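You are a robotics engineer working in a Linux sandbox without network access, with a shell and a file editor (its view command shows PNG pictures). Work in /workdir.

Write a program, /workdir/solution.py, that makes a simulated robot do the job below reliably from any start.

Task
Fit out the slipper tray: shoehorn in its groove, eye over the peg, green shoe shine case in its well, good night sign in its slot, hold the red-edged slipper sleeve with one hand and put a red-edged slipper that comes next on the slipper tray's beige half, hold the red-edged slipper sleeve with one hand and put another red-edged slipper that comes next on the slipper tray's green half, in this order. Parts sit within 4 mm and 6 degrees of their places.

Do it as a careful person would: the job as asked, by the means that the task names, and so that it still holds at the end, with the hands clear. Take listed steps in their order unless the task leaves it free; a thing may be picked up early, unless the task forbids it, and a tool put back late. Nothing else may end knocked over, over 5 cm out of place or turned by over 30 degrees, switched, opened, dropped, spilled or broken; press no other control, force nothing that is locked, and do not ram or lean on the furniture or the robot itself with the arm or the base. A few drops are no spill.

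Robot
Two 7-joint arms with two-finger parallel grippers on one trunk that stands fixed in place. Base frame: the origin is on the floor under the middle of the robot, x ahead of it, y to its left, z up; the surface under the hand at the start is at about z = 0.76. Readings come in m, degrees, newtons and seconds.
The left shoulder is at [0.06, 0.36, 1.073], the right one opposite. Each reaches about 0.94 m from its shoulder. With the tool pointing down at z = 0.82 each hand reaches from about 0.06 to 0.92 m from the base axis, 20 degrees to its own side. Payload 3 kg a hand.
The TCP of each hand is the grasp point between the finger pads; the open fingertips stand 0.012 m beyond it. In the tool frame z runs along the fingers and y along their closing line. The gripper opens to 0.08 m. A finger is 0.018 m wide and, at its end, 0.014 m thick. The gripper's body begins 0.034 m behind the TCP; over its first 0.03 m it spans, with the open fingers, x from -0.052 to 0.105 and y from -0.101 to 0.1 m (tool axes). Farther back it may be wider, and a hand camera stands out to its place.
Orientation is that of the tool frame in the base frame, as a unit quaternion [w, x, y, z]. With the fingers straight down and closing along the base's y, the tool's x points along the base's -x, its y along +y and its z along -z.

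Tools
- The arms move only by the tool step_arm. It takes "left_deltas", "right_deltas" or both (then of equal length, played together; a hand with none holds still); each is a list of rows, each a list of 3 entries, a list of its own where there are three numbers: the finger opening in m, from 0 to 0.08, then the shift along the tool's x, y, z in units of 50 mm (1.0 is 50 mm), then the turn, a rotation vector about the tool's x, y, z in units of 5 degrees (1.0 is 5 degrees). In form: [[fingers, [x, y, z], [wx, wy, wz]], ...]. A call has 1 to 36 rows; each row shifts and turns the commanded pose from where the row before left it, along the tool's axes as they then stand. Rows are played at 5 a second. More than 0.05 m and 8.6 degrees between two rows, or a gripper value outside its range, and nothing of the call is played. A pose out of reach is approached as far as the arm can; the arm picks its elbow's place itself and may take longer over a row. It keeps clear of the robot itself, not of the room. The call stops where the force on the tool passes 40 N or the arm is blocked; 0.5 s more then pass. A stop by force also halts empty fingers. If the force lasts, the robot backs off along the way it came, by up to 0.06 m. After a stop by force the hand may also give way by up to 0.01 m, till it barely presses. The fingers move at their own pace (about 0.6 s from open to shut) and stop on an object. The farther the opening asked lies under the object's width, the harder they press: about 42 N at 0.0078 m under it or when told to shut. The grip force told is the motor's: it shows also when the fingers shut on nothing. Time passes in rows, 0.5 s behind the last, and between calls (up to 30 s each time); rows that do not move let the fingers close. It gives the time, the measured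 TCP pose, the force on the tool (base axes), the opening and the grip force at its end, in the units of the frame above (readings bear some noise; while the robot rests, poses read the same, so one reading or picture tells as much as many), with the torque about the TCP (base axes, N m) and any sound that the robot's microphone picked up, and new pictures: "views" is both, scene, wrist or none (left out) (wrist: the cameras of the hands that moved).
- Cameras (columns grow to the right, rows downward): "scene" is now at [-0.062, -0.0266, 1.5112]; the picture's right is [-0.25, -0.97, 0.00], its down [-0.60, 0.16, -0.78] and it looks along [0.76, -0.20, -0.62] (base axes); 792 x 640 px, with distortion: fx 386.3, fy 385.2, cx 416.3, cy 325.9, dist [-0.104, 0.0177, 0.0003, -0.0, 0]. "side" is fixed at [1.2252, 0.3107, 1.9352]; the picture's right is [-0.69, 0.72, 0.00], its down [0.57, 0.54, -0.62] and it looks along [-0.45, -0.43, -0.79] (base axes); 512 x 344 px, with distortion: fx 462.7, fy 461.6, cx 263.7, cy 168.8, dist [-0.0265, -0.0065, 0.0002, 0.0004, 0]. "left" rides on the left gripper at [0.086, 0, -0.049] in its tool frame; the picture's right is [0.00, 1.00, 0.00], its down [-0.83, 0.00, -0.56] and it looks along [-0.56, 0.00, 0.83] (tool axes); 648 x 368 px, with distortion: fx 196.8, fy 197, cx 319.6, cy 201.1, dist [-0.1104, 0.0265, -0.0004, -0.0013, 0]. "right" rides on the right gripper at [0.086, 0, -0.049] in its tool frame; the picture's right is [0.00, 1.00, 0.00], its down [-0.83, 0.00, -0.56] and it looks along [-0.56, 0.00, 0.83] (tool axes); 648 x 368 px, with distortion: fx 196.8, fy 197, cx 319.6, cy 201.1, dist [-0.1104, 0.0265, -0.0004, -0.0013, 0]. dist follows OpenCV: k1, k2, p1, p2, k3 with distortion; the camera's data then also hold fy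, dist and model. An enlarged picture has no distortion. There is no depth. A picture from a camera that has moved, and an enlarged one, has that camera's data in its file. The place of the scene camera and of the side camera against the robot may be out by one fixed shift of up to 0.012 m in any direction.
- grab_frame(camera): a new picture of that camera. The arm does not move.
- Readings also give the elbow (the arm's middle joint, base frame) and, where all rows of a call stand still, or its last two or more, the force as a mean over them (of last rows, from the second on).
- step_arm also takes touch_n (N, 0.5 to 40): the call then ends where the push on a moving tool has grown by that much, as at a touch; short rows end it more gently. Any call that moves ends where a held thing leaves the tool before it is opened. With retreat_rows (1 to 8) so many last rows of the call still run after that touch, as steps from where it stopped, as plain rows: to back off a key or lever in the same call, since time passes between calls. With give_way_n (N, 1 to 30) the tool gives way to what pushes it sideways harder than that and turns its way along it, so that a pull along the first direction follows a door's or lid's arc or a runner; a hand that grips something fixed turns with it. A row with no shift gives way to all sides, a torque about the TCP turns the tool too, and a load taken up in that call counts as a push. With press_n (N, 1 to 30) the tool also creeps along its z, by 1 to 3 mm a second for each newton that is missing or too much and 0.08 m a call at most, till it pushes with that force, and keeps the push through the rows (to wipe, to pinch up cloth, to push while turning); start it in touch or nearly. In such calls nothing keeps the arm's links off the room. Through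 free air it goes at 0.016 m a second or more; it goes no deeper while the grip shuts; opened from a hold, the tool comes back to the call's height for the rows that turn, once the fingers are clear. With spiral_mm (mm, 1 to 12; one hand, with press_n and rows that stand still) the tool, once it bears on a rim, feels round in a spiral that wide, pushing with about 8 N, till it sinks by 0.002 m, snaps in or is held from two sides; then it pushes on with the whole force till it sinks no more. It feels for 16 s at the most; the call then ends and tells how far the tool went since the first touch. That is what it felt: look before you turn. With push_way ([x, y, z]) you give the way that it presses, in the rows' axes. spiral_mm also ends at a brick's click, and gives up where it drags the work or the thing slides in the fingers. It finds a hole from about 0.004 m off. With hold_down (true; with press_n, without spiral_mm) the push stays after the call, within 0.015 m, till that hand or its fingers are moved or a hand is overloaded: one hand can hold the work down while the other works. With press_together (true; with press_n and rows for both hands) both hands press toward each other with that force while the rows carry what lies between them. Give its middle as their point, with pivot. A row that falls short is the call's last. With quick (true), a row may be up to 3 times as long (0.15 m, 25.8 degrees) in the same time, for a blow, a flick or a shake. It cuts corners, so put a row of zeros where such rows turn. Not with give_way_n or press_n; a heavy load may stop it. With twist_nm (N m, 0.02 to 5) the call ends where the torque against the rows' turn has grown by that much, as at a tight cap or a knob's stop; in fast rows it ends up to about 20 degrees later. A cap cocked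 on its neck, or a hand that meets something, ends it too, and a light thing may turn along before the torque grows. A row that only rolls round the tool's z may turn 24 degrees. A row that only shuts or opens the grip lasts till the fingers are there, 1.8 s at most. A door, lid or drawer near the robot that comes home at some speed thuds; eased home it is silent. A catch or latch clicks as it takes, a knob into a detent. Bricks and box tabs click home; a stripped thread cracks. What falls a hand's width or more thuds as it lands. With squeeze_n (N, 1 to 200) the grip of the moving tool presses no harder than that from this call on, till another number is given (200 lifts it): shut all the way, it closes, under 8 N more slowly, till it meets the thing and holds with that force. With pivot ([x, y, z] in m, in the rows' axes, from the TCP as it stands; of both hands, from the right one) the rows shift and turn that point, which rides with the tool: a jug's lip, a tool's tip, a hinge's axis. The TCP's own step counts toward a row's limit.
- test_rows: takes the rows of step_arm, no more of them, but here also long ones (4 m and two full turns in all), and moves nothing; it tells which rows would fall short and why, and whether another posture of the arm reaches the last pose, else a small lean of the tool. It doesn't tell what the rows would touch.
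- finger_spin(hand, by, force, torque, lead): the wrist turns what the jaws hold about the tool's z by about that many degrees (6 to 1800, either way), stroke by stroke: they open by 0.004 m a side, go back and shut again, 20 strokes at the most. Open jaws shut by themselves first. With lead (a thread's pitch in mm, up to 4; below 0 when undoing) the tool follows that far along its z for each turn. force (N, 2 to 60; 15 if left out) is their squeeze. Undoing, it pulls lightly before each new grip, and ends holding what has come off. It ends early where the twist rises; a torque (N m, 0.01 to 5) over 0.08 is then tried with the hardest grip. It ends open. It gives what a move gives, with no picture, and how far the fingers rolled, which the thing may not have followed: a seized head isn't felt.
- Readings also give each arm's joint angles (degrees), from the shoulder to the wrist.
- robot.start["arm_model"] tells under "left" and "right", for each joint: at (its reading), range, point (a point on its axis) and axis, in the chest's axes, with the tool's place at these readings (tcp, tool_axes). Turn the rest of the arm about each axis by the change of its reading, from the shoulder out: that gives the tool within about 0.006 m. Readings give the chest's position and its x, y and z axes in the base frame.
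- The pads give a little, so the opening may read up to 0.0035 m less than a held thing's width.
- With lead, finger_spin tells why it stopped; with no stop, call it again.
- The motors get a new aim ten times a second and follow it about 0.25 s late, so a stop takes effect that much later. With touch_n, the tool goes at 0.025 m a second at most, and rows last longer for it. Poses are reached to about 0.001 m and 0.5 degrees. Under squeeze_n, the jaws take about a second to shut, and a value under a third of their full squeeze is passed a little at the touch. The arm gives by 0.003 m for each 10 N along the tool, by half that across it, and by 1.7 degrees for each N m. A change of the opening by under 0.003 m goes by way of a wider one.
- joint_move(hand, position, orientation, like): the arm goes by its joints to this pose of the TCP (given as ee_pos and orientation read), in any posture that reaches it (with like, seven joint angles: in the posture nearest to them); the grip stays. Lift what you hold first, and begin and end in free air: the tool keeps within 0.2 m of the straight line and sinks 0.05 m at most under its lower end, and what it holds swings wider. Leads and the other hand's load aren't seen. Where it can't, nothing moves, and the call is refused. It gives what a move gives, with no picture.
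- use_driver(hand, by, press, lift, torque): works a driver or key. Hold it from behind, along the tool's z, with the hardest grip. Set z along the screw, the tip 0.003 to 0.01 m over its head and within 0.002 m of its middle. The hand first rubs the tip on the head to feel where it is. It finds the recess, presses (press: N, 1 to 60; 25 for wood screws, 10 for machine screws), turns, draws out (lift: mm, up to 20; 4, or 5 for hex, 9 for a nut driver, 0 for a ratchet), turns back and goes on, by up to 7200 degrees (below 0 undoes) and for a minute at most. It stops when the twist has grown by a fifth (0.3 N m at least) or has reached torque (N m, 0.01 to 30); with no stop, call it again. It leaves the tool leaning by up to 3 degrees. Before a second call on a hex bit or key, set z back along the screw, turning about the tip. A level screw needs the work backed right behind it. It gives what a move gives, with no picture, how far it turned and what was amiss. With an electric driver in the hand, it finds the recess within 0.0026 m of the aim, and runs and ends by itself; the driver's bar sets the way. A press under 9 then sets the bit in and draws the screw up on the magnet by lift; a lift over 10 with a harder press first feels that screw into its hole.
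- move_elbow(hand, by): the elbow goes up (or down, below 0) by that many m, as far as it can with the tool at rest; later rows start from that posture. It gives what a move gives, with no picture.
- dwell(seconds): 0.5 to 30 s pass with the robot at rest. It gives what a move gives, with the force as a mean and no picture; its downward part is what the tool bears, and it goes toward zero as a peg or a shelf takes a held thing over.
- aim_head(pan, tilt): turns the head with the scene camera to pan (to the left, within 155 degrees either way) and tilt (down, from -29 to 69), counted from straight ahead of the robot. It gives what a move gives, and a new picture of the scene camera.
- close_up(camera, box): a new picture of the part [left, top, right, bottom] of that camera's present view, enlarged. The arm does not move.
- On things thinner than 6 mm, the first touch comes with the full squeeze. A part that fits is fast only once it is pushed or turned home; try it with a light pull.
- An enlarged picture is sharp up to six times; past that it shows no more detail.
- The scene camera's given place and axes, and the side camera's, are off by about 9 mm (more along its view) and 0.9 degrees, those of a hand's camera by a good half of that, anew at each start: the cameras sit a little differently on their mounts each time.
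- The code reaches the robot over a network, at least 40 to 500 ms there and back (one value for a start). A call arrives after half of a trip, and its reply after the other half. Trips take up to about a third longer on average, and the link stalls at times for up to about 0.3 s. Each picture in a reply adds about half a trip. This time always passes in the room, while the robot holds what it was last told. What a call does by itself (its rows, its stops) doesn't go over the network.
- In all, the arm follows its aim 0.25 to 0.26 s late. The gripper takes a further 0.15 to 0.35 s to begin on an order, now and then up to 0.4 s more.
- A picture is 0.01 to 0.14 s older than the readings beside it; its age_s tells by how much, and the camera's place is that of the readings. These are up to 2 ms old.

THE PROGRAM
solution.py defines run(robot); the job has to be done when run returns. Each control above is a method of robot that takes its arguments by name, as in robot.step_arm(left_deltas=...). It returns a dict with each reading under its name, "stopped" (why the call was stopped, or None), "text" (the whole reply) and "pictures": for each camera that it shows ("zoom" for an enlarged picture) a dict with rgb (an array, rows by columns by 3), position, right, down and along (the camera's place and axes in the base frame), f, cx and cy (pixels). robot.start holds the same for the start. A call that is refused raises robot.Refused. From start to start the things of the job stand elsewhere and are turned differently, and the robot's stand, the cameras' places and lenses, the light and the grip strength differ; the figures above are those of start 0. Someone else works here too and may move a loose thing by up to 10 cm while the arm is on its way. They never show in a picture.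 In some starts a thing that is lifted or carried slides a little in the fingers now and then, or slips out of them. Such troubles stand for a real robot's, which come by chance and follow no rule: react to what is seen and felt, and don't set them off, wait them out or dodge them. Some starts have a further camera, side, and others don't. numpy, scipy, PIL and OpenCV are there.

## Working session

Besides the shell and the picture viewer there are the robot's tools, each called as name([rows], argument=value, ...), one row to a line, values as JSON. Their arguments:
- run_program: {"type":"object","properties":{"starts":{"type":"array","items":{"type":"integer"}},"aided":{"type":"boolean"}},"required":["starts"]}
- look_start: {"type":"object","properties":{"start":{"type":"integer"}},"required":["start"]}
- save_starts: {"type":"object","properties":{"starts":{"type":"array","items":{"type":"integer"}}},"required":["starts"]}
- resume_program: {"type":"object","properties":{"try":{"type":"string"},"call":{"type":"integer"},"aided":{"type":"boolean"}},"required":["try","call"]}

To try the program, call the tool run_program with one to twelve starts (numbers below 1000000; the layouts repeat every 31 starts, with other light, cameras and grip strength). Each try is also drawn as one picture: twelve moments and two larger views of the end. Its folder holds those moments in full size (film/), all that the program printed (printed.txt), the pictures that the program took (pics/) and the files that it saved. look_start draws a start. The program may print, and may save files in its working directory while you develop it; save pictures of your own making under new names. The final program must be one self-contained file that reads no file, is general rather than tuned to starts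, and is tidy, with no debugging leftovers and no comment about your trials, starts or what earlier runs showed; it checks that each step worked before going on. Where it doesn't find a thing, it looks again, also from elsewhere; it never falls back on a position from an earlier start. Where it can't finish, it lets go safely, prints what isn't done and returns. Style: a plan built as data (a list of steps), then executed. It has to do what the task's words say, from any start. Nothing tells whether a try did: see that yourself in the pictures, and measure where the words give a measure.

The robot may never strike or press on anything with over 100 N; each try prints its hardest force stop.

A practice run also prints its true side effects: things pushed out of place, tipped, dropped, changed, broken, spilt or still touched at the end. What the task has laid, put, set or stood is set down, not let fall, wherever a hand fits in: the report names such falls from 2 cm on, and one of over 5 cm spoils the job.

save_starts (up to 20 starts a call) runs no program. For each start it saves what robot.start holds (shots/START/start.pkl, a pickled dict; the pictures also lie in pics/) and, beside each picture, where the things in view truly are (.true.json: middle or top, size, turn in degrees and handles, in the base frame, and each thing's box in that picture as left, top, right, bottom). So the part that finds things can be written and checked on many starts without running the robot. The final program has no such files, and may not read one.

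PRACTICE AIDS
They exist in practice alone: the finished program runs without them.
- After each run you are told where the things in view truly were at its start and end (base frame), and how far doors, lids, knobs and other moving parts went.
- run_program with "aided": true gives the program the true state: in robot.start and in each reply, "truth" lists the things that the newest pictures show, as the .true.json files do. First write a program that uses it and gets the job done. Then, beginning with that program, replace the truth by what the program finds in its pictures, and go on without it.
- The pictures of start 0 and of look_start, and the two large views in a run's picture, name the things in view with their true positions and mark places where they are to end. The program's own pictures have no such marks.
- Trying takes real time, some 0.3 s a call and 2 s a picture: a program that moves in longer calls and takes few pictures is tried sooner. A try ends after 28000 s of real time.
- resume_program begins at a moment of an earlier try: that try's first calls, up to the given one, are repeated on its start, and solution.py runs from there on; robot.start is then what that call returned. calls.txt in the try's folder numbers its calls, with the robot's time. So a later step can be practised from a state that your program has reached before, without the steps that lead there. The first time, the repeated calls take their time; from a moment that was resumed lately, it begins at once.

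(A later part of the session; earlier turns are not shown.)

```bash
cd /workdir; cat src/a_base.py src/b_sight.py
```

```text
"""Fit out the slipper tray: shoehorn, shoe shine case, good night sign and two slippers.

Poses are 4x4 matrices in the base frame, lengths are in metres and angles in degrees.
The right hand looks and places; the left hand holds the slipper sleeve.
"""
from dataclasses import dataclass
from itertools import product

import cv2
import numpy as np
from numpy.linalg import inv, norm
from scipy.interpolate import CubicSpline
from scipy.optimize import least_squares
from scipy.spatial.transform import Rotation


class Setback(Exception):
    """A step did not go as planned."""


# ---------------------------------------------------------------- poses

def frame(place=(0, 0, 0), yaw=0.0, tilt=0.0, roll=0.0):
    pose = np.eye(4)
    pose[:3, :3] = Rotation.from_euler("ZYX", [yaw, tilt, roll], degrees=True).as_matrix()
    pose[:3, 3] = place
    return pose


def twist(shift_and_turn):
    """The pose for a shift and a rotation vector in radians."""
    pose = np.eye(4)
    pose[:3, :3] = Rotation.from_rotvec(shift_and_turn[3:]).as_matrix()
    pose[:3, 3] = shift_and_turn[:3]
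    return pose


DOWN = np.diag([-1.0, 1.0, -1.0, 1.0])


def tool(place, yaw=0.0, tilt=0.0, roll=0.0):
    """Fingers down. At yaw 0 the camera is on the robot's side; tilt raises the camera's side."""
    return frame(place, yaw, tilt, roll) @ DOWN


def shifted(pose, x=0.0, y=0.0, z=0.0):
    return frame((x, y, z)) @ pose


def at_height(pose, z):
    return shifted(pose, z=z - pose[2, 3])


def carry(pose, points):
    return np.asarray(points, float) @ pose[:3, :3].T + pose[:3, 3]


def heading(pose):
    return np.degrees(np.arctan2(pose[1, 0], pose[0, 0]))


def turn_of(pose):
    return Rotation.from_matrix(pose[:3, :3]).as_rotvec(degrees=True)


def apart(a, b):
    """Distance and angle between two poses."""
    step = inv(a) @ b
    return norm(step[:3, 3]), norm(turn_of(step))


def tool_angles(pose):
    """Yaw, tilt and roll of a tool pose, with the yaw unwound as the wrist has to take it."""
    yaw, tilt, roll = Rotation.from_matrix((pose @ DOWN)[:3, :3]).as_euler("ZYX", degrees=True)
    return np.array([(yaw + 125) % 360 - 125, tilt, roll])


# ---------------------------------------------------------------- arms

ROW_SHIFT, ROW_TURN, CALL_ROWS = 0.047, 8.2, 36
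TIP = 0.0125
WIDE_OPEN = 0.08
SHOULDERS = {"left": (0.06, 0.36, 1.073), "right": (0.06, -0.36, 1.073)}
WRIST_BEHIND, WRIST_ASIDE, ARM_LENGTH = 0.207, 0.088, 0.719


def between(start, goal, pace=ROW_SHIFT):
    """Tool poses along the straight leg from start to goal, none farther apart than pace."""
    first = np.r_[start[:3, 3], tool_angles(start)]
    leg = np.r_[goal[:3, 3], tool_angles(goal)] - first
    count = int(max(norm(leg[:3]) / pace, (np.hypot(*leg[3:5]) + abs(leg[5])) / ROW_TURN)) + 1
    return [tool(point[:3], *point[3:]) for point in np.linspace(first, first + leg, count + 1)[1:]]


class Arm:
    """One arm and its latest readings. Rows count from its aim, which the tool follows within a millimetre."""

    def __init__(self, robot, side, readings):
        self.robot, self.side, self.readings = robot, side, readings
        self.opening = WIDE_OPEN
        self.aim = self.pose

    @property
    def pose(self):
        w, x, y, z = self.readings[self.side + "_orientation"]
        pose = frame(self.readings[self.side + "_ee_pos"])
        pose[:3, :3] = Rotation.from_quat([x, y, z, w]).as_matrix()
        return pose

    @property
    def width(self):
        return self.readings[self.side + "_grip_width"]

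    def spare_reach(self, pose):
        """How much farther the arm could stretch with the tool at pose."""
        wrist = pose[:3, 3] - WRIST_BEHIND * pose[:3, 2] - SHOULDERS[self.side]
        return ARM_LENGTH - np.hypot(norm(np.cross(wrist, pose[:3, 2])) - WRIST_ASIDE, wrist @ pose[:3, 2])

    def track(self, way, pace=ROW_SHIFT):
        poses = [self.aim]
        for goal in way:
            poses += between(poses[-1], goal, pace)
        return poses

    def rows(self, track):
        steps = [inv(a) @ b for a, b in zip(track, track[1:])]
        return [[self.opening, (step[:3, 3] / 0.05).tolist(), (turn_of(step) / 5).tolist()] for step in steps]

    def still(self, count):
        return [[self.opening, [0, 0, 0], [0, 0, 0]]] * count

    def play(self, rows, **options):
        """Play rows. Gives the reason why they were stopped, or None."""
        for first in range(0, len(rows), CALL_ROWS):
            piece = rows[first:first + CALL_ROWS]
            reply = self.robot.step_arm(**{self.side + "_deltas": piece}, **options)
            self.readings.update(reply)
            for _, shift, turn in piece:
                self.aim = self.aim @ twist(np.r_[np.multiply(shift, 0.05), np.radians(turn) * 5])
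            lag = inv(self.aim) @ self.pose
            lost = reply["stopped"] or "press_n" in options or norm(lag[:3, 3]) > 0.004
            self.aim = self.pose if lost else self.aim @ twist(0.3 * np.r_[lag[:3, 3], np.radians(turn_of(lag))])
            if reply["stopped"]:
                return reply["stopped"]
        return None

    def can(self, *way):
        """Whether the joints allow the way."""
        track = self.track(way)
        stride = (len(track) - 1) // (CALL_ROWS - 1) + 1
        rows = self.rows(track[:-1:stride] + track[-1:])
        return "every row is in reach" in self.robot.test_rows(**{self.side + "_deltas": rows})["text"]

    def move(self, *way, pace=ROW_SHIFT, rest=0, **options):
        track = self.track(way, pace)
        for first in range(0, len(track) - 1, CALL_ROWS - rest):
            piece = track[first:first + CALL_ROWS - rest + 1]
            stopped = self.play(self.rows(piece) + self.still(rest), **options)
            distance, angle = apart(self.pose, piece[-1])
            if stopped or distance > 0.008 or angle > 4:
                raise Setback(f"the {self.side} arm did not arrive: {stopped or 'out of reach'}")

    def nudge(self, x=0.0, y=0.0, z=0.0, pace=ROW_SHIFT, **options):
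        self.move(shifted(self.aim, x, y, z), pace=pace, **options)

    def trim(self, goal):
        """Take out the last millimetre or two beside goal."""
        for _ in range(2):
            miss = (goal - self.pose)[:2, 3]
            if norm(miss) > 0.0008:
                self.nudge(*(0.8 * miss))

    def feel(self, depth, force=3.0, pace=0.002):
        """Creep down by depth. True if the tool met something on the way."""
        return bool(self.play(self.rows(self.track([shifted(self.aim, z=-depth)], pace)), touch_n=force))

    def press(self, force, *way, pace=0.008, rest=0):
        """Follow way while pressing straight down."""
        downward = (-self.pose[2, :3]).tolist()
        return self.play(self.rows(self.track(way, pace)) + self.still(rest), press_n=force, push_way=downward)

    def grip(self, opening, rows=1, **options):
        self.opening = opening
        self.play(self.still(rows), **options)


# ---------------------------------------------------------------- the hand camera

CAMERA_IN_TOOL = tool((0, 0, 0))
CAMERA_IN_TOOL[:3] = np.array([[0, -0.8268, -0.5625, 0.086], [1, 0, 0, 0], [0, -0.5625, 0.8268, -0.049]])
PLUMB = 34.2


def looking(point, distance, yaw=0.0, tilt=PLUMB):
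    """The tool pose from which the hand camera faces point; at the tilt PLUMB it looks straight down."""
    turned = tool((0, 0, 0), yaw, tilt)
    return shifted(turned, *(np.asarray(point) - carry(turned @ CAMERA_IN_TOOL, (0, 0, distance))))


# ---------------------------------------------------------------- edges

BRIGHTER = (0.33, 0.34, 0.33)
DARKER = (-0.6, -0.2, -0.2)
PALER = (0.0, 0.2, 0.8)
LESS_RED = (-0.6, 1.0, 0.0)
GREENER = (-1.6, 1.6, 0.0)
REDDER = (1.0, -1.0, 0.0)


def edge(points, outward, along=None, contrast=BRIGHTER, stripe=0.0, hides_wall=False):
    """Edge points as rows: place, way out, way along, the side from which it shows (zero for any),
    what the inner side has more of (in log RGB), and its half width if it is a stripe.
    With hides_wall it counts only while the wall under it is hidden."""
    along = np.cross((0, 0, 1), outward) if along is None else along
    shows_from = hides_wall * np.subtract((0, 0, 0.1), outward)
    return np.c_[np.hstack(np.broadcast_arrays(points, outward, along, shows_from)),
                 np.tile(np.r_[contrast, stripe], (len(points), 1))]


def line(start, end, outward, spacing=0.003, **kind):
    span = np.subtract(end, start)
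    count = int(np.clip(norm(span) / spacing, 4, 40))
    return edge(np.linspace(start, end, count + 2)[1:-1], outward, span / norm(span), **kind)


def arc(centre, radius, start=0, end=360, count=36, **kind):
    angles = np.radians(start + (np.arange(count) + 0.5) * (end - start) / count)
    outward = np.c_[np.cos(angles), np.sin(angles), 0 * angles]
    return edge(centre + radius * outward, outward, **kind)


def rectangle(x0, x1, y0, y1, z, corner=0.0, **kind):
    sides = [line((x0 + corner, y0, z), (x1 - corner, y0, z), (0, -1, 0), **kind),
             line((x0 + corner, y1, z), (x1 - corner, y1, z), (0, 1, 0), **kind),
             line((x0, y0 + corner, z), (x0, y1 - corner, z), (-1, 0, 0), **kind),
             line((x1, y0 + corner, z), (x1, y1 - corner, z), (1, 0, 0), **kind)]
    centres = [(x1 - corner, y1 - corner), (x0 + corner, y1 - corner), (x0 + corner, y0 + corner), (x1 - corner, y0 + corner)]
    bends = [arc((x, y, z), corner, 90 * k, 90 * k + 90, 5, **kind) for k, (x, y) in enumerate(centres) if corner]
    return np.vstack(sides + bends)


def mirrored(side):
    """A closed outline from its left side."""
    return np.vstack([side, side[::-1] * (1, -1)])


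def curve(side, z, count, **kind):
    """Edge points along both sides of a smooth outline whose left side runs toward +x."""
    run = np.r_[0, np.cumsum(norm(np.diff(side, axis=0), axis=1))]
    spline, stations = CubicSpline(run, side), np.linspace(0, run[-1], 2 * count + 1)[1::2]
    outward = spline(stations, 1)[:, ::-1] * (-1, 1)
    outward /= norm(outward, axis=1, keepdims=True)
    return edge(np.c_[mirrored(spline(stations)), np.full(2 * count, z)], np.c_[mirrored(outward), np.zeros(2 * count)], **kind)


def hollow(edges):
    """The same edges round an opening."""
    return np.c_[edges[:, :3], -edges[:, 3:6], edges[:, 6:]]


def on_wall(edges):
    """The same outline as the lower edge of a band on the walls."""
    return np.c_[edges[:, :3], np.tile((0, 0, -1), (len(edges), 1)), edges[:, 6:9], edges[:, 3:6] - (0, 0, 0.15), edges[:, 12:]]


def moved(edges, pose):
    return np.c_[carry(pose, edges[:, :3]), (edges[:, 3:12].reshape(-1, 3) @ pose[:3, :3].T).reshape(-1, 9), edges[:, 12:]]


def box(x, y, z):
    return np.array(list(product(x, y, z)), float)


def hand_boxes(opening):
    """Lowest and highest corners, in the tool's axes, of fingertips, finger shanks, body and camera."""
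    inner = opening / 2
    return np.array([[(-0.0095, inner, -0.008), (0.0095, inner + 0.015, TIP)],
                     [(-0.0095, -inner - 0.015, -0.008), (0.0095, -inner, TIP)],
                     [(-0.012, inner, -0.034), (0.012, inner + 0.028, -0.008)],
                     [(-0.012, -inner - 0.028, -0.034), (0.012, -inner, -0.008)],
                     [(-0.052, -0.102, -0.13), (0.034, 0.102, -0.034)],
                     [(0.034, -0.04, -0.09), (0.106, 0.04, -0.034)]])


def gap(boxes, pose, points):
    """The least distance from the boxes, standing at pose, to the points."""
    local = carry(inv(pose), points)
    outside = np.maximum(boxes[:, None, 0] - local, local - boxes[:, None, 1])
    return (norm(np.maximum(outside, 0), axis=-1) + np.minimum(outside.max(-1), 0)).min()


def lowest(boxes, pose):
    return min(carry(pose, box(*corners.T))[:, 2].min() for corners in boxes)


# ---------------------------------------------------------------- pictures

class View:
    """A picture of the hand camera. mount is the camera's true pose in the frame of its given one,
    and offset the fixed shift of its given places against the readings of the hand."""

    def __init__(self, picture, hand, mount, offset):
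        self.picture, self.hand, self.mount = picture, hand, mount
        self.given = frame(picture["position"] - offset)
        axes = np.array([picture["right"], picture["down"], picture["along"]], float).T
        self.given[:3, :3] = Rotation.from_matrix(axes).as_matrix()
        blur = 0.7 if "dist" in picture else 1.1
        self.tones = np.log(cv2.GaussianBlur(picture["rgb"].astype(np.float32), (0, 0), blur) + 4)
        self.clear = np.ones(self.tones.shape[:2], np.uint8)
        self.hide(carry(hand, box((-0.05, 0.034), (-0.102, 0.102), (-0.036, -0.032))))

    @property
    def camera(self):
        return self.given @ self.mount

    def pixels(self, points):
        local = carry(inv(self.camera), points)
        depth = np.maximum(local[..., 2], 0.25 * norm(local, axis=-1))
        x, y = local[..., 0] / depth, local[..., 1] / depth
        k1, k2, p1, p2, _ = self.picture.get("dist", np.zeros(5))
        square = x * x + y * y
        gain = 1 + k1 * square + k2 * square ** 2
        x, y = (x * gain + 2 * p1 * x * y + p2 * (square + 2 * x * x),
                y * gain + 2 * p2 * x * y + p1 * (square + 2 * y * y))
        f = self.picture["f"]
        return np.stack([f * x + self.picture["cx"], self.picture.get("fy", f) * y + self.picture["cy"]], -1) - 0.5

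    def hide(self, corners):
        """Leave out what the body with these corners covers."""
        cv2.fillConvexPoly(self.clear, cv2.convexHull(self.pixels(corners).round().astype(np.int32)), 0)

    def hide_fingers(self, opening):
        for low, high in hand_boxes(opening)[:4]:
            self.hide(carry(self.hand, box(*zip(low - 0.002, high + 0.002))))

    def sample(self, pixels):
        """Log RGB at a grid of pixels, and where that is worth anything."""
        grid = np.clip(pixels, -99, 9999).astype(np.float32)
        return (cv2.remap(self.tones, grid, None, cv2.INTER_CUBIC, borderMode=cv2.BORDER_REPLICATE),
                cv2.remap(self.clear, grid, None, cv2.INTER_NEAREST) > 0)

    def edges(self, edges, pose, reach):
        """Look across each edge point for the real edge. Gives the points in sight, where the edge is,
        the way across it, the pixels in a metre, and whether an edge was there."""
        points, outward, along, shows_from = np.hsplit(moved(edges, pose)[:, :12], 4)
        contrast, stripe = edges[:, None, 12:15], edges[:, 15]
        middle = self.pixels(points)
        along = self.pixels(points + 1e-4 * along) - middle
        along /= norm(along, axis=1, keepdims=True) + 1e-12
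        across = along[:, ::-1] * (1, -1)
        scale = ((self.pixels(points + 1e-4 * outward) - middle) * across).sum(1) / 1e-4
        across, scale = across * np.sign(scale)[:, None], abs(scale) + 1e-9
        window = np.maximum(reach * scale, 1.6)
        offsets = window[:, None] * np.linspace(-1, 1, 41)
        flank = np.maximum(stripe * 2 * scale, np.where(stripe, 1.8, 0.9))[:, None]

        def profile(shift):
            line_of_sight = middle[:, None] + across[:, None] * (offsets + shift)[..., None]
            tones, clear = zip(*(self.sample(line_of_sight + k * along[:, None]) for k in (-1.5, 0, 1.5)))
            return (np.mean(tones, 0) * contrast).sum(-1), np.all(clear, (0, 2))

        (inside, clear_in), (centre, _), (outside, clear_out) = profile(-flank), profile(0), profile(flank)
        brightest = np.maximum(inside, outside)
        step = np.exp(inside - brightest.max(1, keepdims=True)) - np.exp(outside - brightest.max(1, keepdims=True))
        strength = np.where(stripe[:, None], centre - (inside + outside) / 2 - 0.3 * abs(inside - outside), step)
        best = (strength * (1 - 0.4 * np.linspace(-1, 1, 41) ** 2)).argmax(1)
        peak = np.clip(best, 1, 39)
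        rows = np.arange(len(edges))
        before, top, after = (strength[rows, peak + k] for k in (-1, 0, 1))
        fine = np.clip(0.5 * (before - after) / np.minimum(before - 2 * top + after, -1e-9), -2, 2)
        spot = middle + across * (offsets[rows, peak] + fine * window / 20)[:, None]
        seen = clear_in & clear_out & (scale > 60) & (((self.camera[:3, 3] - points) * shows_from).sum(1) >= 0)
        return edges[seen, :3], spot[seen], across[seen], scale[seen], ((best == peak) & (top > 0.025))[seen]

    def misses(self, sighting, pose, tolerance=0.00012):
        """How far the edges of a sighting lie from those of the thing at pose, in their own uncertainties."""
        points, spots, across, scale, found = sighting
        miss = ((self.pixels(carry(pose, points)) - spots) * across).sum(1) / np.hypot(0.25, tolerance * scale)
        return np.where(found, miss, 9.0)


def tamed(misses, limit):
    """Misses whose squares add up to a Cauchy loss, so that stray edges count for little."""
    return np.sign(misses) * limit * np.sqrt(np.log1p((misses / limit) ** 2))


FLAT = (0.02, 0.02, 0.0001, 0.001, 0.001, 0.2)
ON_TABLE = (0.01, 0.01, 0.0002, 0.0005, 0.0005, 0.05)
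LEANING = (0.005, 0.005, 0.0002, 0.001, 0.05, 0.1)
FREE = (0.02, 0.02, 0.003, 0.03, 0.05, 0.2)
BETWEEN_PADS = (0.003, 0.0001, 0.003, 0.003, 0.05, 0.003)


def fit(views, edges, pose, reaches, slack=FLAT, tolerance=0.00012):
    """Move pose, within slack, till the edges lie on those in the pictures.
    Gives the pose and the share of the edges in sight that agree with it."""
    change = np.zeros(6)
    for reach in reaches:
        sightings = [view.edges(edges, pose @ twist(change * slack), reach) for view in views]

        def misses(trial):
            return np.concatenate([v.misses(s, pose @ twist(trial * slack), tolerance) for v, s in zip(views, sightings)])

        limit = max(1.2, 0.12 * reach / tolerance)
        change = least_squares(lambda c: np.r_[0.5 * tamed(misses(c), limit), c], change, max_nfev=25).x
    agree = abs(misses(change)) < 2.5
    return pose @ twist(change * slack), agree.mean() if len(agree) >= 16 else 0.0


# ---------------------------------------------------------------- finding things by colour and outline

# Middle and spread of log(green / red) and log(green / blue).
COLOURS = {"wood": (-0.27, 0.55, 0.16, 0.17), "beige": (-0.15, 0.35, 0.13, 0.12),
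           "green": (0.19, 0.25, 0.22, 0.16), "pale": (-0.08, 0.08, 0.17, 0.12)}


def likeness(tones, colour):
    red, blue, red_spread, blue_spread = COLOURS[colour]
    square = (((tones[..., 1] - tones[..., 0] - red) / red_spread) ** 2
              + ((tones[..., 1] - tones[..., 2] - blue) / blue_spread) ** 2)
    return 1 / (1 + square ** 2)


def search(view, patches, floor, area, cell, turns, leave_out=()):
    """Slide coloured polygons, each at its height over the floor, across a plan of the area (x0, x1, y0, y1).
    Gives distinct places as (score, pose), the best first."""
    x, y = np.meshgrid(np.arange(*area[:2], cell), np.arange(*area[2:], cell))
    wanted = np.ones(x.shape, np.uint8)
    for corners in leave_out:
        cv2.fillConvexPoly(wanted, cv2.convexHull(((corners[:, :2] - area[::2]) / cell).round().astype(np.int32)), 0)
    plans = []
    for colour, level, _ in patches:
        tones, clear = view.sample(view.pixels(np.stack([x, y, 0 * x + floor + level], -1)))
        plans.append(np.where(clear & (wanted > 0), likeness(tones, colour), 0.25).astype(np.float32))
    half = int(max(norm(polygon, axis=1).max() for *_, polygon in patches) / cell) + 8
    peaks = []
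    for turn in turns:
        score = np.zeros(x.shape, np.float32)
        for plan, (*_, polygon) in zip(plans, patches):
            inside = np.zeros((2 * half + 1,) * 2, np.uint8)
            corners = (polygon @ frame(yaw=turn)[:2, :2].T / cell + half) * 16
            cv2.fillPoly(inside, [corners.round().astype(np.int32)], 1, shift=4)
            border = cv2.dilate(inside, np.ones((11, 11))) - cv2.dilate(inside, np.ones((3, 3)))
            score += cv2.filter2D(plan, -1, inside / inside.sum() - border / border.sum(), borderType=cv2.BORDER_REPLICATE)
        for _ in range(3):
            row, column = np.unravel_index(score.argmax(), score.shape)
            peaks.append((score[row, column] / len(patches), frame((x[row, column], y[row, column], floor), turn)))
            cv2.circle(score, (int(column), int(row)), half // 2, 0, -1)
    places = []
    for score, pose in sorted(peaks, key=lambda peak: -peak[0])[:60]:
        if all(np.any(np.greater(apart(pose, other), (0.4 * half * cell, 30))) for _, other in places):
            places.append((score, pose))
    return places


def oblong(x0, x1, y0, y1):
    return np.array([(x0, y0), (x1, y0), (x1, y1), (x0, y1)], float)
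```

```bash
cd /workdir; cat src/c_things.py src/d_job.py
```

```text
# ---------------------------------------------------------------- the things

@dataclass(eq=False)
class Thing:
    """Looks and bulk of a thing, in its own frame, whose origin lies on its underside."""
    name: str
    patches: list
    turns: range
    edges: np.ndarray
    solids: list
    least_match: float
    stands_on: float = 0.0
    cell: float = 0.002
    tolerance: float = 0.00012

    def points(self, pose):
        """Points all over the thing's bulk."""
        grids = [[np.linspace(a, b, int((b - a) / 0.012) + 2) for a, b in solid] for solid in self.solids]
        return carry(pose, np.vstack([box(*grid) for grid in grids]))

    @property
    def boxes(self):
        return np.array(self.solids).transpose(0, 2, 1)

    @property
    def height(self):
        return self.boxes[:, 1, 2].max()

    @property
    def top(self):
        return frame((0, 0, self.height))

    def corners(self, pose):
        return [carry(pose, box(*solid)) for solid in self.solids]


@dataclass(eq=False)
class Part(Thing):
    """A thing with a seat in the tray. A grip is a tool pose in the part's frame and the width that it spans.
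    The part first meets the tray at the height entry, and leaves its seat in view when held that far aside."""
    seat: np.ndarray = None
    entry: float = 0.0
    rim: float = 0.0
    aside: float = 0.0
    grips: tuple = ()
    spare_grips: tuple = ()
    two_way: bool = False
    leans: tuple = (0,)
    near_edges: np.ndarray = None
    held_edges: np.ndarray = None


MAT, BAR, BLOCK, PEG = 0.0055, 0.0199, 0.0169, 0.0297
RINGS = np.vstack([arc((x, 0, 0.0058), 0.024, stripe=0.001) for x in (-0.066, 0.066)])
TRAY = Thing(
    "slipper tray", [("green", MAT, oblong(-0.131, 0, -0.152, 0.152)), ("beige", MAT, oblong(0, 0.131, -0.152, 0.152))],
    range(0, 360, 4),
    np.vstack([RINGS,
               line((-0.1345, 0.152, BAR), (0.1345, 0.152, BAR), (0, -1, 0), contrast=(0, -1, 0), hides_wall=True),
               line((-0.1345, 0.2038, BAR), (0.1345, 0.2038, BAR), (0, 1, 0), contrast=(-1, 1, 0.3)),
               line((-0.1308, -0.15, 0.0057), (-0.1308, 0.15, 0.0057), (-1, 0, 0)),
               line((0.1308, -0.15, 0.0057), (0.1308, 0.15, 0.0057), (1, 0, 0)),
               hollow(rectangle(-0.1243, -0.0613, 0.1596, 0.1963, BAR)),
               hollow(rectangle(-0.0463, 0.1223, 0.1588, 0.1972, BAR)),
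               hollow(rectangle(0.1406, 0.1476, -0.036, 0.036, BLOCK))]),
    [((-0.136, 0.136), (-0.157, 0.152), (0, 0.009)), ((-0.135, 0.135), (0.152, 0.204), (0, BAR))], 0.9, cell=0.004)

# The shoehorn's origin is under its eye, with the blade toward -x.
HORN_SIDE = np.array([(0.013, 0.011), (-0.07, 0.011), (-0.1, 0.0165), (-0.128, 0.017), (-0.14, 0.008)])
HORN_EDGES = np.vstack([line((-0.0697, y, 0.0155), (0.013, y, 0.0155), (0, np.sign(y), 0), hides_wall=True) for y in (-0.011, 0.011)]
                       + [line((0.013, -0.011, 0.0155), (0.013, 0.011, 0.0155), (1, 0, 0), 0.0015, hides_wall=True),
                          hollow(arc((0, 0, 0.0155), 0.0042, count=24))])
HORN = Part(
    "shoehorn", [("wood", 0.013, mirrored(HORN_SIDE))], range(0, 360, 5), HORN_EDGES,
    [((-0.07, 0.013), (-0.011, 0.011), (0, 0.016)), ((-0.14, -0.07), (-0.0175, 0.0175), (0, 0.016))], 1.4,
    seat=frame((0.104, 0.1779, 0.012)), entry=PEG, rim=BAR, near_edges=HORN_EDGES, held_edges=HORN_EDGES,
    grips=[(tool((x, 0, 0.0195), 180, 25), 0.022) for x in (-0.054, -0.042)],
    spare_grips=[(tool((x, 0, 0.017), yaw, 0, roll), 0.022)
                 for roll in (0, 8, -8) for x in (-0.056, -0.04) for yaw in (0, 180)])

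CASE_EMBLEM = arc((0, 0, 0.026), 0.00725, stripe=0.00045)
CASE_TOP = rectangle(-0.0296, 0.0296, -0.0163, 0.0163, 0.0238, 0.01, contrast=GREENER, hides_wall=True)
CASE_SEAM = on_wall(rectangle(-0.03, 0.03, -0.0166, 0.0166, 0.0118, 0.01, contrast=DARKER))
CASE_FOOT = on_wall(rectangle(-0.0299, 0.0299, -0.017, 0.017, 0.0001, 0.01))
CASE = Part(
    "shoe shine case", [("green", 0.024, oblong(-0.029, 0.029, -0.016, 0.016))], range(0, 180, 6),
    np.vstack([CASE_EMBLEM, CASE_TOP]), [((-0.03, 0.03), (-0.017, 0.017), (0, 0.026))], 0.7,
    seat=frame((-0.0928, 0.1779, 0.012)), entry=BAR, rim=BAR, aside=0.04, two_way=True,
    near_edges=np.vstack([CASE_EMBLEM, CASE_TOP, CASE_SEAM]), held_edges=np.vstack([CASE_EMBLEM, CASE_SEAM, CASE_FOOT]),
    grips=[(tool((0, 0, 0.0228 + 0.00012 * tilt), yaw, tilt), width) for tilt in (12, 24, 0)
           for yaw, width in ((180, 0.034), (0, 0.034), (90, 0.06), (-90, 0.06))])

# The sign's faces look along x, and the camera is on the +x side when it is gripped. It may lean in its slot.
SIGN_FACE = np.vstack([moved(arc((0, 0, 0), 0.0068, stripe=0.0004, contrast=DARKER), frame((0.0025, 0, 0.0431), tilt=90)),
                       line((-0.0023, -0.035, 0.055), (-0.0023, 0.035, 0.055), (-1, 0, 0), contrast=PALER)]
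                      + [line((0.002, y, 0.014), (0.002, y, 0.053), (0, np.sign(y), 0), contrast=PALER) for y in (-0.035, 0.035)])
SIGN = Part(
    "good night sign", [("wood", 0.012, oblong(-0.018, 0.018, -0.042, 0.042)),
                        ("pale", 0.06, oblong(-0.002, 0.002, -0.034, 0.034))], range(0, 180, 4),
    rectangle(-0.0025, 0.0025, -0.035, 0.035, 0.055, spacing=0.002),
    [((-0.0025, 0.0025), (-0.035, 0.035), (0, 0.055))], 1.05, stands_on=0.0048,
    seat=frame((0.1441, 0, 0.005)), entry=BLOCK, rim=BLOCK, aside=0.012, two_way=True, leans=(0, -9, 9),
    near_edges=SIGN_FACE,
    held_edges=np.vstack([SIGN_FACE, line((0.0025, -0.035, 0.0004), (0.0025, 0.035, 0.0004), (0, 0, -1), 0.002, contrast=PALER)]),
    grips=[(tool((0, 0, 0.04), 180, 40), 0.07)])

HOLDER = Thing(
    "sign holder", SIGN.patches[:1], SIGN.turns, rectangle(-0.018, 0.018, -0.042, 0.042, 0.015, hides_wall=True),
    [((-0.018, 0.018), (-0.042, 0.042), (0, 0.015))], 1.1)

# The middle of a slipper's red edging, from the heel to the toe.
SLIPPER_SIDE = np.array([(0, 0), (0.0048, 0.018), (0.0155, 0.0315), (0.04, 0.0402), (0.095, 0.044), (0.155, 0.0526),
                         (0.21, 0.056), (0.25, 0.0465), (0.272, 0.026), (0.2805, 0)])
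HEEL_IN_SLEEVE = 0.0345

# The sleeve's origin is at its mouth, and x runs into it. The edging that shows through tells it from other sleeves.
SLEEVE = Thing(
    "slipper sleeve", [("pale", 0.008, oblong(0, 0.322, -0.071, 0.071))], range(0, 360, 5),
    np.vstack([line((0, -0.065, 0.006), (0, 0.065, 0.006), (-1, 0, 0), 0.005, contrast=LESS_RED),
               curve(SLIPPER_SIDE + (HEEL_IN_SLEEVE, 0), 0.011, 40, contrast=REDDER, stripe=0.003)]
              + [line((0.005, y, 0.004), (0.26, y, 0.004), (0, np.sign(y), 0), 0.016, contrast=LESS_RED)
                 for y in (-0.072, 0.072)]),
    [((0, 0.322), (-0.073, 0.073), (0, 0.023))], 1.45, cell=0.004, tolerance=0.0008)


# ---------------------------------------------------------------- looking and moving about

DESK = (0.36, 1.08, -0.8, 0.55)
SURVEYS = [((0.68, -0.2), 0, 22), ((0.62, -0.42), 0, 25), ((0.62, 0.05), 25, 15), ((0.6, -0.15), 90, 25),
           ((0.85, -0.25), 0, 0)]
LEFT_REST, RIGHT_REST = tool((0.5, 0.47, 1.08)), tool((0.52, -0.36, 1.02), 90)
HALF_TURN = frame(yaw=180)


class Desk:
    """What the robot knows of the desk, and how it looks and moves there."""

    def __init__(self, robot):
        readings = dict(robot.start)
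        self.robot = robot
        self.left, self.right = Arm(robot, "left", readings), Arm(robot, "right", readings)
        self.mount, self.offset = np.eye(4), np.zeros(3)
        self.table = 0.76
        self.places, self.in_tray = {}, set()
        self.held, self.in_hand = None, None

    def look(self, points=None):
        """The right hand's picture, and an enlarged one round points."""
        def view(picture):
            seen = View(picture, self.right.pose, self.mount, self.offset)
            if not self.held:
                seen.hide_fingers(self.right.width)
            return seen

        views = [view(self.robot.grab_frame(camera="right")["pictures"]["right"])]
        if points is not None:
            size = np.array(views[0].clear.shape[::-1])
            pixels = np.clip(views[0].pixels(points), 0, size)
            half = size * np.clip((np.ptp(pixels, axis=0) / size).max() / 2 + 0.025, 1 / 12, 0.4)
            middle = np.clip((pixels.min(0) + pixels.max(0)) / 2, half, size - half)
            frame_box = np.r_[middle - half, middle + half].astype(int).tolist()
            views.append(view(self.robot.close_up(camera="right", box=frame_box)["pictures"]["zoom"]))
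        return views

    def spot(self, view, thing, area=DESK):
        """The thing's pose if the picture shows it, else None."""
        others = [corners for other in (TRAY, HORN) if other in self.places and thing in (CASE, SIGN, HOLDER)
                  for corners in other.corners(self.places[other])]
        best, best_match = None, thing.least_match
        for score, pose in search(view, thing.patches, self.table, area, thing.cell, thing.turns, others)[:6]:
            if score > 0.25:
                pose, share = fit([view], thing.edges, shifted(pose, z=thing.stands_on), (0.008, 0.004, 0.002),
                                  tolerance=max(thing.tolerance, 0.0003))
                if score + share > best_match:
                    best, best_match = pose, score + share
        return best

    def note(self, view, *things):
        for thing in things:
            pose = self.spot(view, thing)
            if pose is not None:
                self.places[thing] = pose
                if thing is SIGN:
                    self.places[HOLDER] = at_height(pose, self.table)

    def survey(self, *things):
        """Look over the desk from one place after another till the first of the things is found."""
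        self.places.pop(things[0], None)
        for (x, y), yaw, tilt in SURVEYS:
            self.travel(self.in_reach(looking((x, y, self.table), 0.38, yaw, tilt)))
            view = self.look()[0]
            self.note(view, *things)
            if things[0] in self.places:
                return view
        raise Setback(f"the {things[0].name} is nowhere to be seen")

    def in_reach(self, pose):
        """The pose, drawn toward the right shoulder till the arm gets there with ease."""
        for _ in range(40):
            if self.right.spare_reach(pose) > 0.02:
                break
            pose = shifted(pose, *(0.015 * (SHOULDERS["right"] - pose[:3, 3])[:2]))
        return pose

    def obstacles(self, *but):
        return np.vstack([np.zeros((1, 3))] + [thing.points(pose) for thing, pose in self.places.items() if thing not in but])

    def way(self, start, goal):
        """Up, across and down, as low as keeps the right hand and its load well over everything."""
        boxes, points = hand_boxes(self.right.opening), self.obstacles(self.held)
        points = points[np.r_[True, points[1:, 2] > self.table + 0.024]]

        def clear(pose):
            if lowest(boxes, pose) < self.table + 0.048 or gap(boxes, pose, points) < 0.012:
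                return False
            return not self.held or (lowest(self.held.boxes, pose @ self.in_hand) > self.table + 0.036
                                     and gap(self.held.boxes, pose @ self.in_hand, points) > 0.012)

        for height in self.table + np.arange(0.06, 0.2, 0.01):
            ends = [at_height(pose, max(height, pose[2, 3])) for pose in (start, goal)]
            if all(clear(pose) for pose in between(*ends, pace=0.02)):
                break
        return [pose for pose, end in zip(ends, (start, goal)) if pose[2, 3] > end[2, 3]] + [goal]

    def travel(self, goal, **options):
        self.right.move(*self.way(self.right.aim, goal), **options)


# ---------------------------------------------------------------- the tray and its parts

CALIBRATION_VIEWS = [(0, 0, 0.24), (90, 10, 0.25), (135, 42, 0.22), (180, 26, 0.2)]
PART_SQUEEZE = 35
STAGE = frame((-0.066, -0.07, MAT), -90)


class Fitter(Desk):

    def calibrate(self):
        """Find the tray, and learn from its emblems how the hand camera really sits."""
        self.left.move(LEFT_REST)
        views = [self.survey(TRAY)]
        tray = self.places[TRAY]
        for yaw, tilt, distance in CALIBRATION_VIEWS:
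            self.travel(self.in_reach(looking(carry(tray, (-0.015, 0, 0)), distance, yaw, tilt)), rest=1)
            views += self.look()
        sightings = {}
        for view in views:
            pose = self.spot(view, TRAY)
            if pose is not None and apart(pose, tray)[0] < 0.035:
                pose, _ = fit([view], RINGS, pose, (0.009, 0.005, 0.002), (0.02, 0.02, 0.01, 0.02, 0.02, 0.1))
                sightings[view] = view.edges(RINGS, pose, 0.0015)
        if len(sightings) < 4:
            raise Setback("the tray's emblems were not seen from enough sides")
        slack = np.array([0.01, 0.01, 0.01, 0.02, 0.02, 0.02, 0.05, 0.05, 0.02, 0.001, 0.001, 0.2])

        def misses(change):
            for view in sightings:
                view.mount = twist((change * slack)[:6])
            pose = tray @ twist((change * slack)[6:])
            return np.concatenate([view.misses(seen, pose)[seen[4]] for view, seen in sightings.items()])

        change = least_squares(lambda c: np.r_[misses(c), c], np.zeros(12), loss="soft_l1").x
        if np.percentile(abs(misses(change)), 85) > 2.5:
            raise Setback("the pictures of the tray do not agree")
        offset = np.median([(view.given - view.hand @ CAMERA_IN_TOOL)[:3, 3] for view in views], axis=0)
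        self.mount, self.offset = twist((change * slack)[:6]), self.offset + offset
        tray = shifted(tray @ twist((change * slack)[6:]), *-offset)
        self.places[TRAY], self.table = frame(tray[:3, 3], heading(tray)), tray[2, 3]
        views[0].mount, views[0].given = self.mount, shifted(views[0].given, *-offset)
        self.note(views[0], HORN, CASE, SIGN, SLEEVE)

    def set_tray(self, pose):
        pose = frame((*pose[:2, 3], self.table), heading(pose))
        for thing in self.in_tray:
            self.places[thing] = pose @ inv(self.places[TRAY]) @ self.places[thing]
        self.places[TRAY] = pose

    def check_tray(self, views):
        """Measure the tray anew; if it is not near where it was, find it again. True if it had stayed."""
        for view, (thing, pose) in product(views, self.places.items()):
            for corners in thing.corners(pose) if thing is not TRAY else ():
                view.hide(corners)
        fits = []
        for x, y in ((0, 0), (0.007, 0), (-0.007, 0), (0, 0.007), (0, -0.007)):
            fits.append(fit(views, TRAY.edges, shifted(self.places[TRAY], x, y), (0.004, 0.002, 0.001), ON_TABLE))
            if fits[-1][1] > 0.82:
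                break
        pose, share = max(fits, key=lambda result: result[1])
        if share < 0.62:
            known = self.places[TRAY]
            self.survey(TRAY)
            pose, self.places[TRAY] = self.places[TRAY], known
        self.set_tray(pose)
        return share >= 0.62

    def shortfall(self):
        """How far the tray has to come toward the robot for the hand to reach the groove and the slot."""
        for distance in np.arange(0, 0.2, 0.002):
            tray = shifted(self.places[TRAY], x=-distance)
            if all(self.right.spare_reach(tray @ part.seat @ part.grips[0][0]) > 0.009 for part in (HORN, SIGN)):
                break
        return distance

    def draw_tray(self):
        """Draw the tray nearer with the fingertips on its mat, no farther than is needed."""
        arm = self.right
        for _ in range(4):
            if self.shortfall() < 0.005:
                return
            spot = self.places[TRAY] @ tool((-0.035, 0.033, MAT + TIP + 0.002), 180, 12)
            arm.opening = 0.0
            self.travel(shifted(spot, z=0.045))
            if not self.check_tray(self.look()):
                continue
            distance = self.shortfall() + 0.003
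            arm.move(shifted(spot, z=0.005))
            arm.feel(0.008)
            arm.press(5, rest=2)
            arm.press(5, shifted(arm.pose, x=-distance))
            arm.nudge(z=0.08)
            self.set_tray(shifted(self.places[TRAY], x=0.004 - distance))
            self.check_tray(self.look())
        raise Setback("the tray does not come within reach")

    def choose_grip(self, part):
        """The grip that takes the part to its seat with room for the hand, else one that takes it to the mat,
        to be laid the right way round. Gives the part's pose, the grip, the width and where the part goes."""
        arm, points = self.right, self.obstacles(part)
        poses = [self.places[part]] + [self.places[part] @ HALF_TURN] * part.two_way
        options = []
        for grips, target, extra in ((part.grips, part.seat, 0), (part.spare_grips, STAGE, 100)):
            for pose, (rank, (grip, width)) in product(poses, enumerate(grips)):
                start, end = pose @ grip, self.places[TRAY] @ target @ grip
                boxes = hand_boxes(min(width + 0.014, WIDE_OPEN))
                room = min([gap(boxes, shifted(start, z=z), points) for z in (0, 0.015, 0.03)]
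                           + [gap(boxes[4:], end, points)])
                turning = abs(tool_angles(start)[0] - tool_angles(end)[0])
                if min(arm.spare_reach(start), arm.spare_reach(end)) > 0.002 and room > -0.002:
                    cost = extra + 0.3 * rank + turning / 90 + 300 * max(0, 0.008 - room) + 200 * (room < 0.002)
                    options.append((cost, pose, grip, width, target))
        for _, pose, grip, width, target in sorted(options, key=lambda option: option[0])[:12]:
            start, end = pose @ grip, self.places[TRAY] @ target @ grip
            if arm.can(*self.way(arm.pose, start), shifted(start, z=0.05), shifted(end, z=0.04), end):
                return pose, grip, width, target
        raise Setback(f"there is no way to grip the {part.name}")

    def examine(self, views, part, expected):
        """The pose of a part that lies near the expected one in pictures from close by, else None."""
        top = frame((expected @ part.top)[:3, 3], heading(expected))
        for lean in part.leans:
            pose, share = fit(views, part.near_edges, top @ frame(tilt=lean) @ inv(part.top), (0.005, 0.003, 0.0015, 0.001),
                              LEANING if part is SIGN else FLAT)
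            if share > 0.72:
                return pose
        return None

    def pick(self, part):
        """Grip the part and lift it. Gives the place in the tray where it is to go."""
        arm = self.right
        for _ in range(5):
            if part not in self.places:
                self.survey(part, *(thing for thing in (HORN, CASE, SIGN, SLEEVE) if thing is not part))
            pose, grip, width, target = self.choose_grip(part)
            arm.opening = min(width + 0.014, WIDE_OPEN)
            self.travel(shifted(pose @ grip, z=0.05))
            views = self.look(carry(pose, part.near_edges[:, :3]))
            seen = self.examine(views, part, pose)
            if seen is None:
                del self.places[part]
                self.note(views[0], part)
                continue
            self.places[part] = seen
            if apart(seen @ grip, pose @ grip)[0] < 0.006 and abs(heading(inv(seen) @ pose)) < 5:
                break
        else:
            raise Setback(f"the {part.name} does not stay where it is seen")
        goal = seen @ grip
        above = min(0.04, seen[2, 3] + part.height + 0.003 - lowest(hand_boxes(arm.opening), goal))
        arm.move(shifted(goal, z=above))
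        if arm.feel(above, force=5, pace=0.004):
            raise Setback(f"the fingers met something on their way down to the {part.name}")
        arm.grip(0.0, rows=2, squeeze_n=PART_SQUEEZE)
        if abs(arm.width - width + 0.001) > 0.004:
            raise Setback(f"the fingers did not close on the {part.name}")
        loose = inv(arm.pose) @ seen
        self.held, self.in_hand, self.held_width = part, shifted(loose, y=-loose[1, 3]), arm.width
        del self.places[part]
        self.in_tray.discard(part)
        arm.nudge(z=0.016, pace=0.008)
        return target

    def gauge(self):
        """Measure how the held part sits in the fingers, and where the tray is. True if the tray had stayed."""
        arm, part = self.right, self.held
        if arm.width < self.held_width - 0.004:
            raise Setback(f"the {part.name} slipped out of the fingers")
        edges = moved(part.held_edges, self.in_hand)
        opening = self.places[TRAY] @ at_height(part.seat, part.rim) @ inv(part.top)
        views = self.look(np.vstack([carry(arm.pose, edges[:, :3]), carry(opening, part.edges[:, :3])]))
        pose, share = fit(views, edges, arm.pose, (0.005, 0.003, 0.0015, 0.001), BETWEEN_PADS)
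        if share < 0.5:
            raise Setback(f"the {part.name} cannot be made out in the fingers")
        self.in_hand = inv(arm.pose) @ pose @ self.in_hand
        for view, corners in product(views, part.corners(arm.pose @ self.in_hand)):
            view.hide(corners)
            view.hide_fingers(arm.width)
        return self.check_tray(views)

    def over_seat(self, height, aside=0.0):
        """The tool pose that has the held part over its seat, its underside at that height in the tray,
        or that far aside from there, away from the camera."""
        pose = self.places[TRAY] @ at_height(self.held.seat, height) @ inv(self.in_hand)
        return shifted(pose, *(-aside * pose[:2, 0] / norm(pose[:2, 0])))

    def let_go(self):
        arm, part = self.right, self.held
        self.places[part] = arm.pose @ self.in_hand
        self.in_tray.add(part)
        arm.grip(min(arm.width + 0.009, WIDE_OPEN), rows=2)
        self.held = None
        arm.nudge(z=0.04, pace=0.015)

    def insert(self):
        """Bring the held part to its seat, line it up by sight and lower it in by touch."""
        arm, part = self.right, self.held
        clear = PEG + 0.009 if part is not SIGN else BLOCK + 0.009
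        for _ in range(6):
            hover = self.over_seat(clear, part.aside)
            if apart(arm.pose, hover)[0] > 0.06:
                self.travel(hover, rest=1)
            else:
                arm.move(at_height(arm.aim, hover[2, 3]), hover, pace=0.012, rest=1)
            if not self.gauge():
                continue
            goal = self.over_seat(part.entry + 0.002)
            arm.move(at_height(goal, arm.aim[2, 3]), goal, pace=0.01)
            arm.trim(goal)
            fingers_low = goal[2, 3] - lowest(hand_boxes(arm.width), goal) + self.table + part.rim + 0.0005
            home = max(self.over_seat(part.seat[2, 3] - 0.001)[2, 3], fingers_low)
            arm.feel(goal[2, 3] - home, pace=0.0015)
            if arm.pose[2, 3] < home + 0.0035:
                return self.let_go()
        raise Setback(f"the {part.name} does not go into its seat")

    def lay_down(self, target):
        arm = self.right
        self.travel(shifted(self.places[TRAY] @ target @ inv(self.in_hand), z=0.006))
        arm.feel(0.007)
        self.let_go()

    def is_seated(self, part):
        """Look from where the hand is whether the part lies in its seat."""
        seat = self.places[TRAY] @ part.seat
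        views = self.look(carry(seat, part.near_edges[:, :3]))
        pose, share = fit(views, part.near_edges, seat, (0.005, 0.003, 0.0015, 0.001), FREE)
        self.places[part] = pose
        self.check_tray(views)
        distance, angle = apart(self.places[TRAY] @ part.seat @ part.top, pose @ part.top)
        self.places[part] = pose
        return share > 0.6 and distance < 0.0035 and angle < 5

    def fit_part(self, part):
        self.draw_tray()
        target = self.pick(part)
        if target is STAGE:
            self.lay_down(target)
            if self.pick(part) is STAGE:
                raise Setback(f"the {part.name} cannot be taken the right way round")
        self.insert()
        if not self.is_seated(part):
            raise Setback(f"the {part.name} does not lie right in its seat")
```

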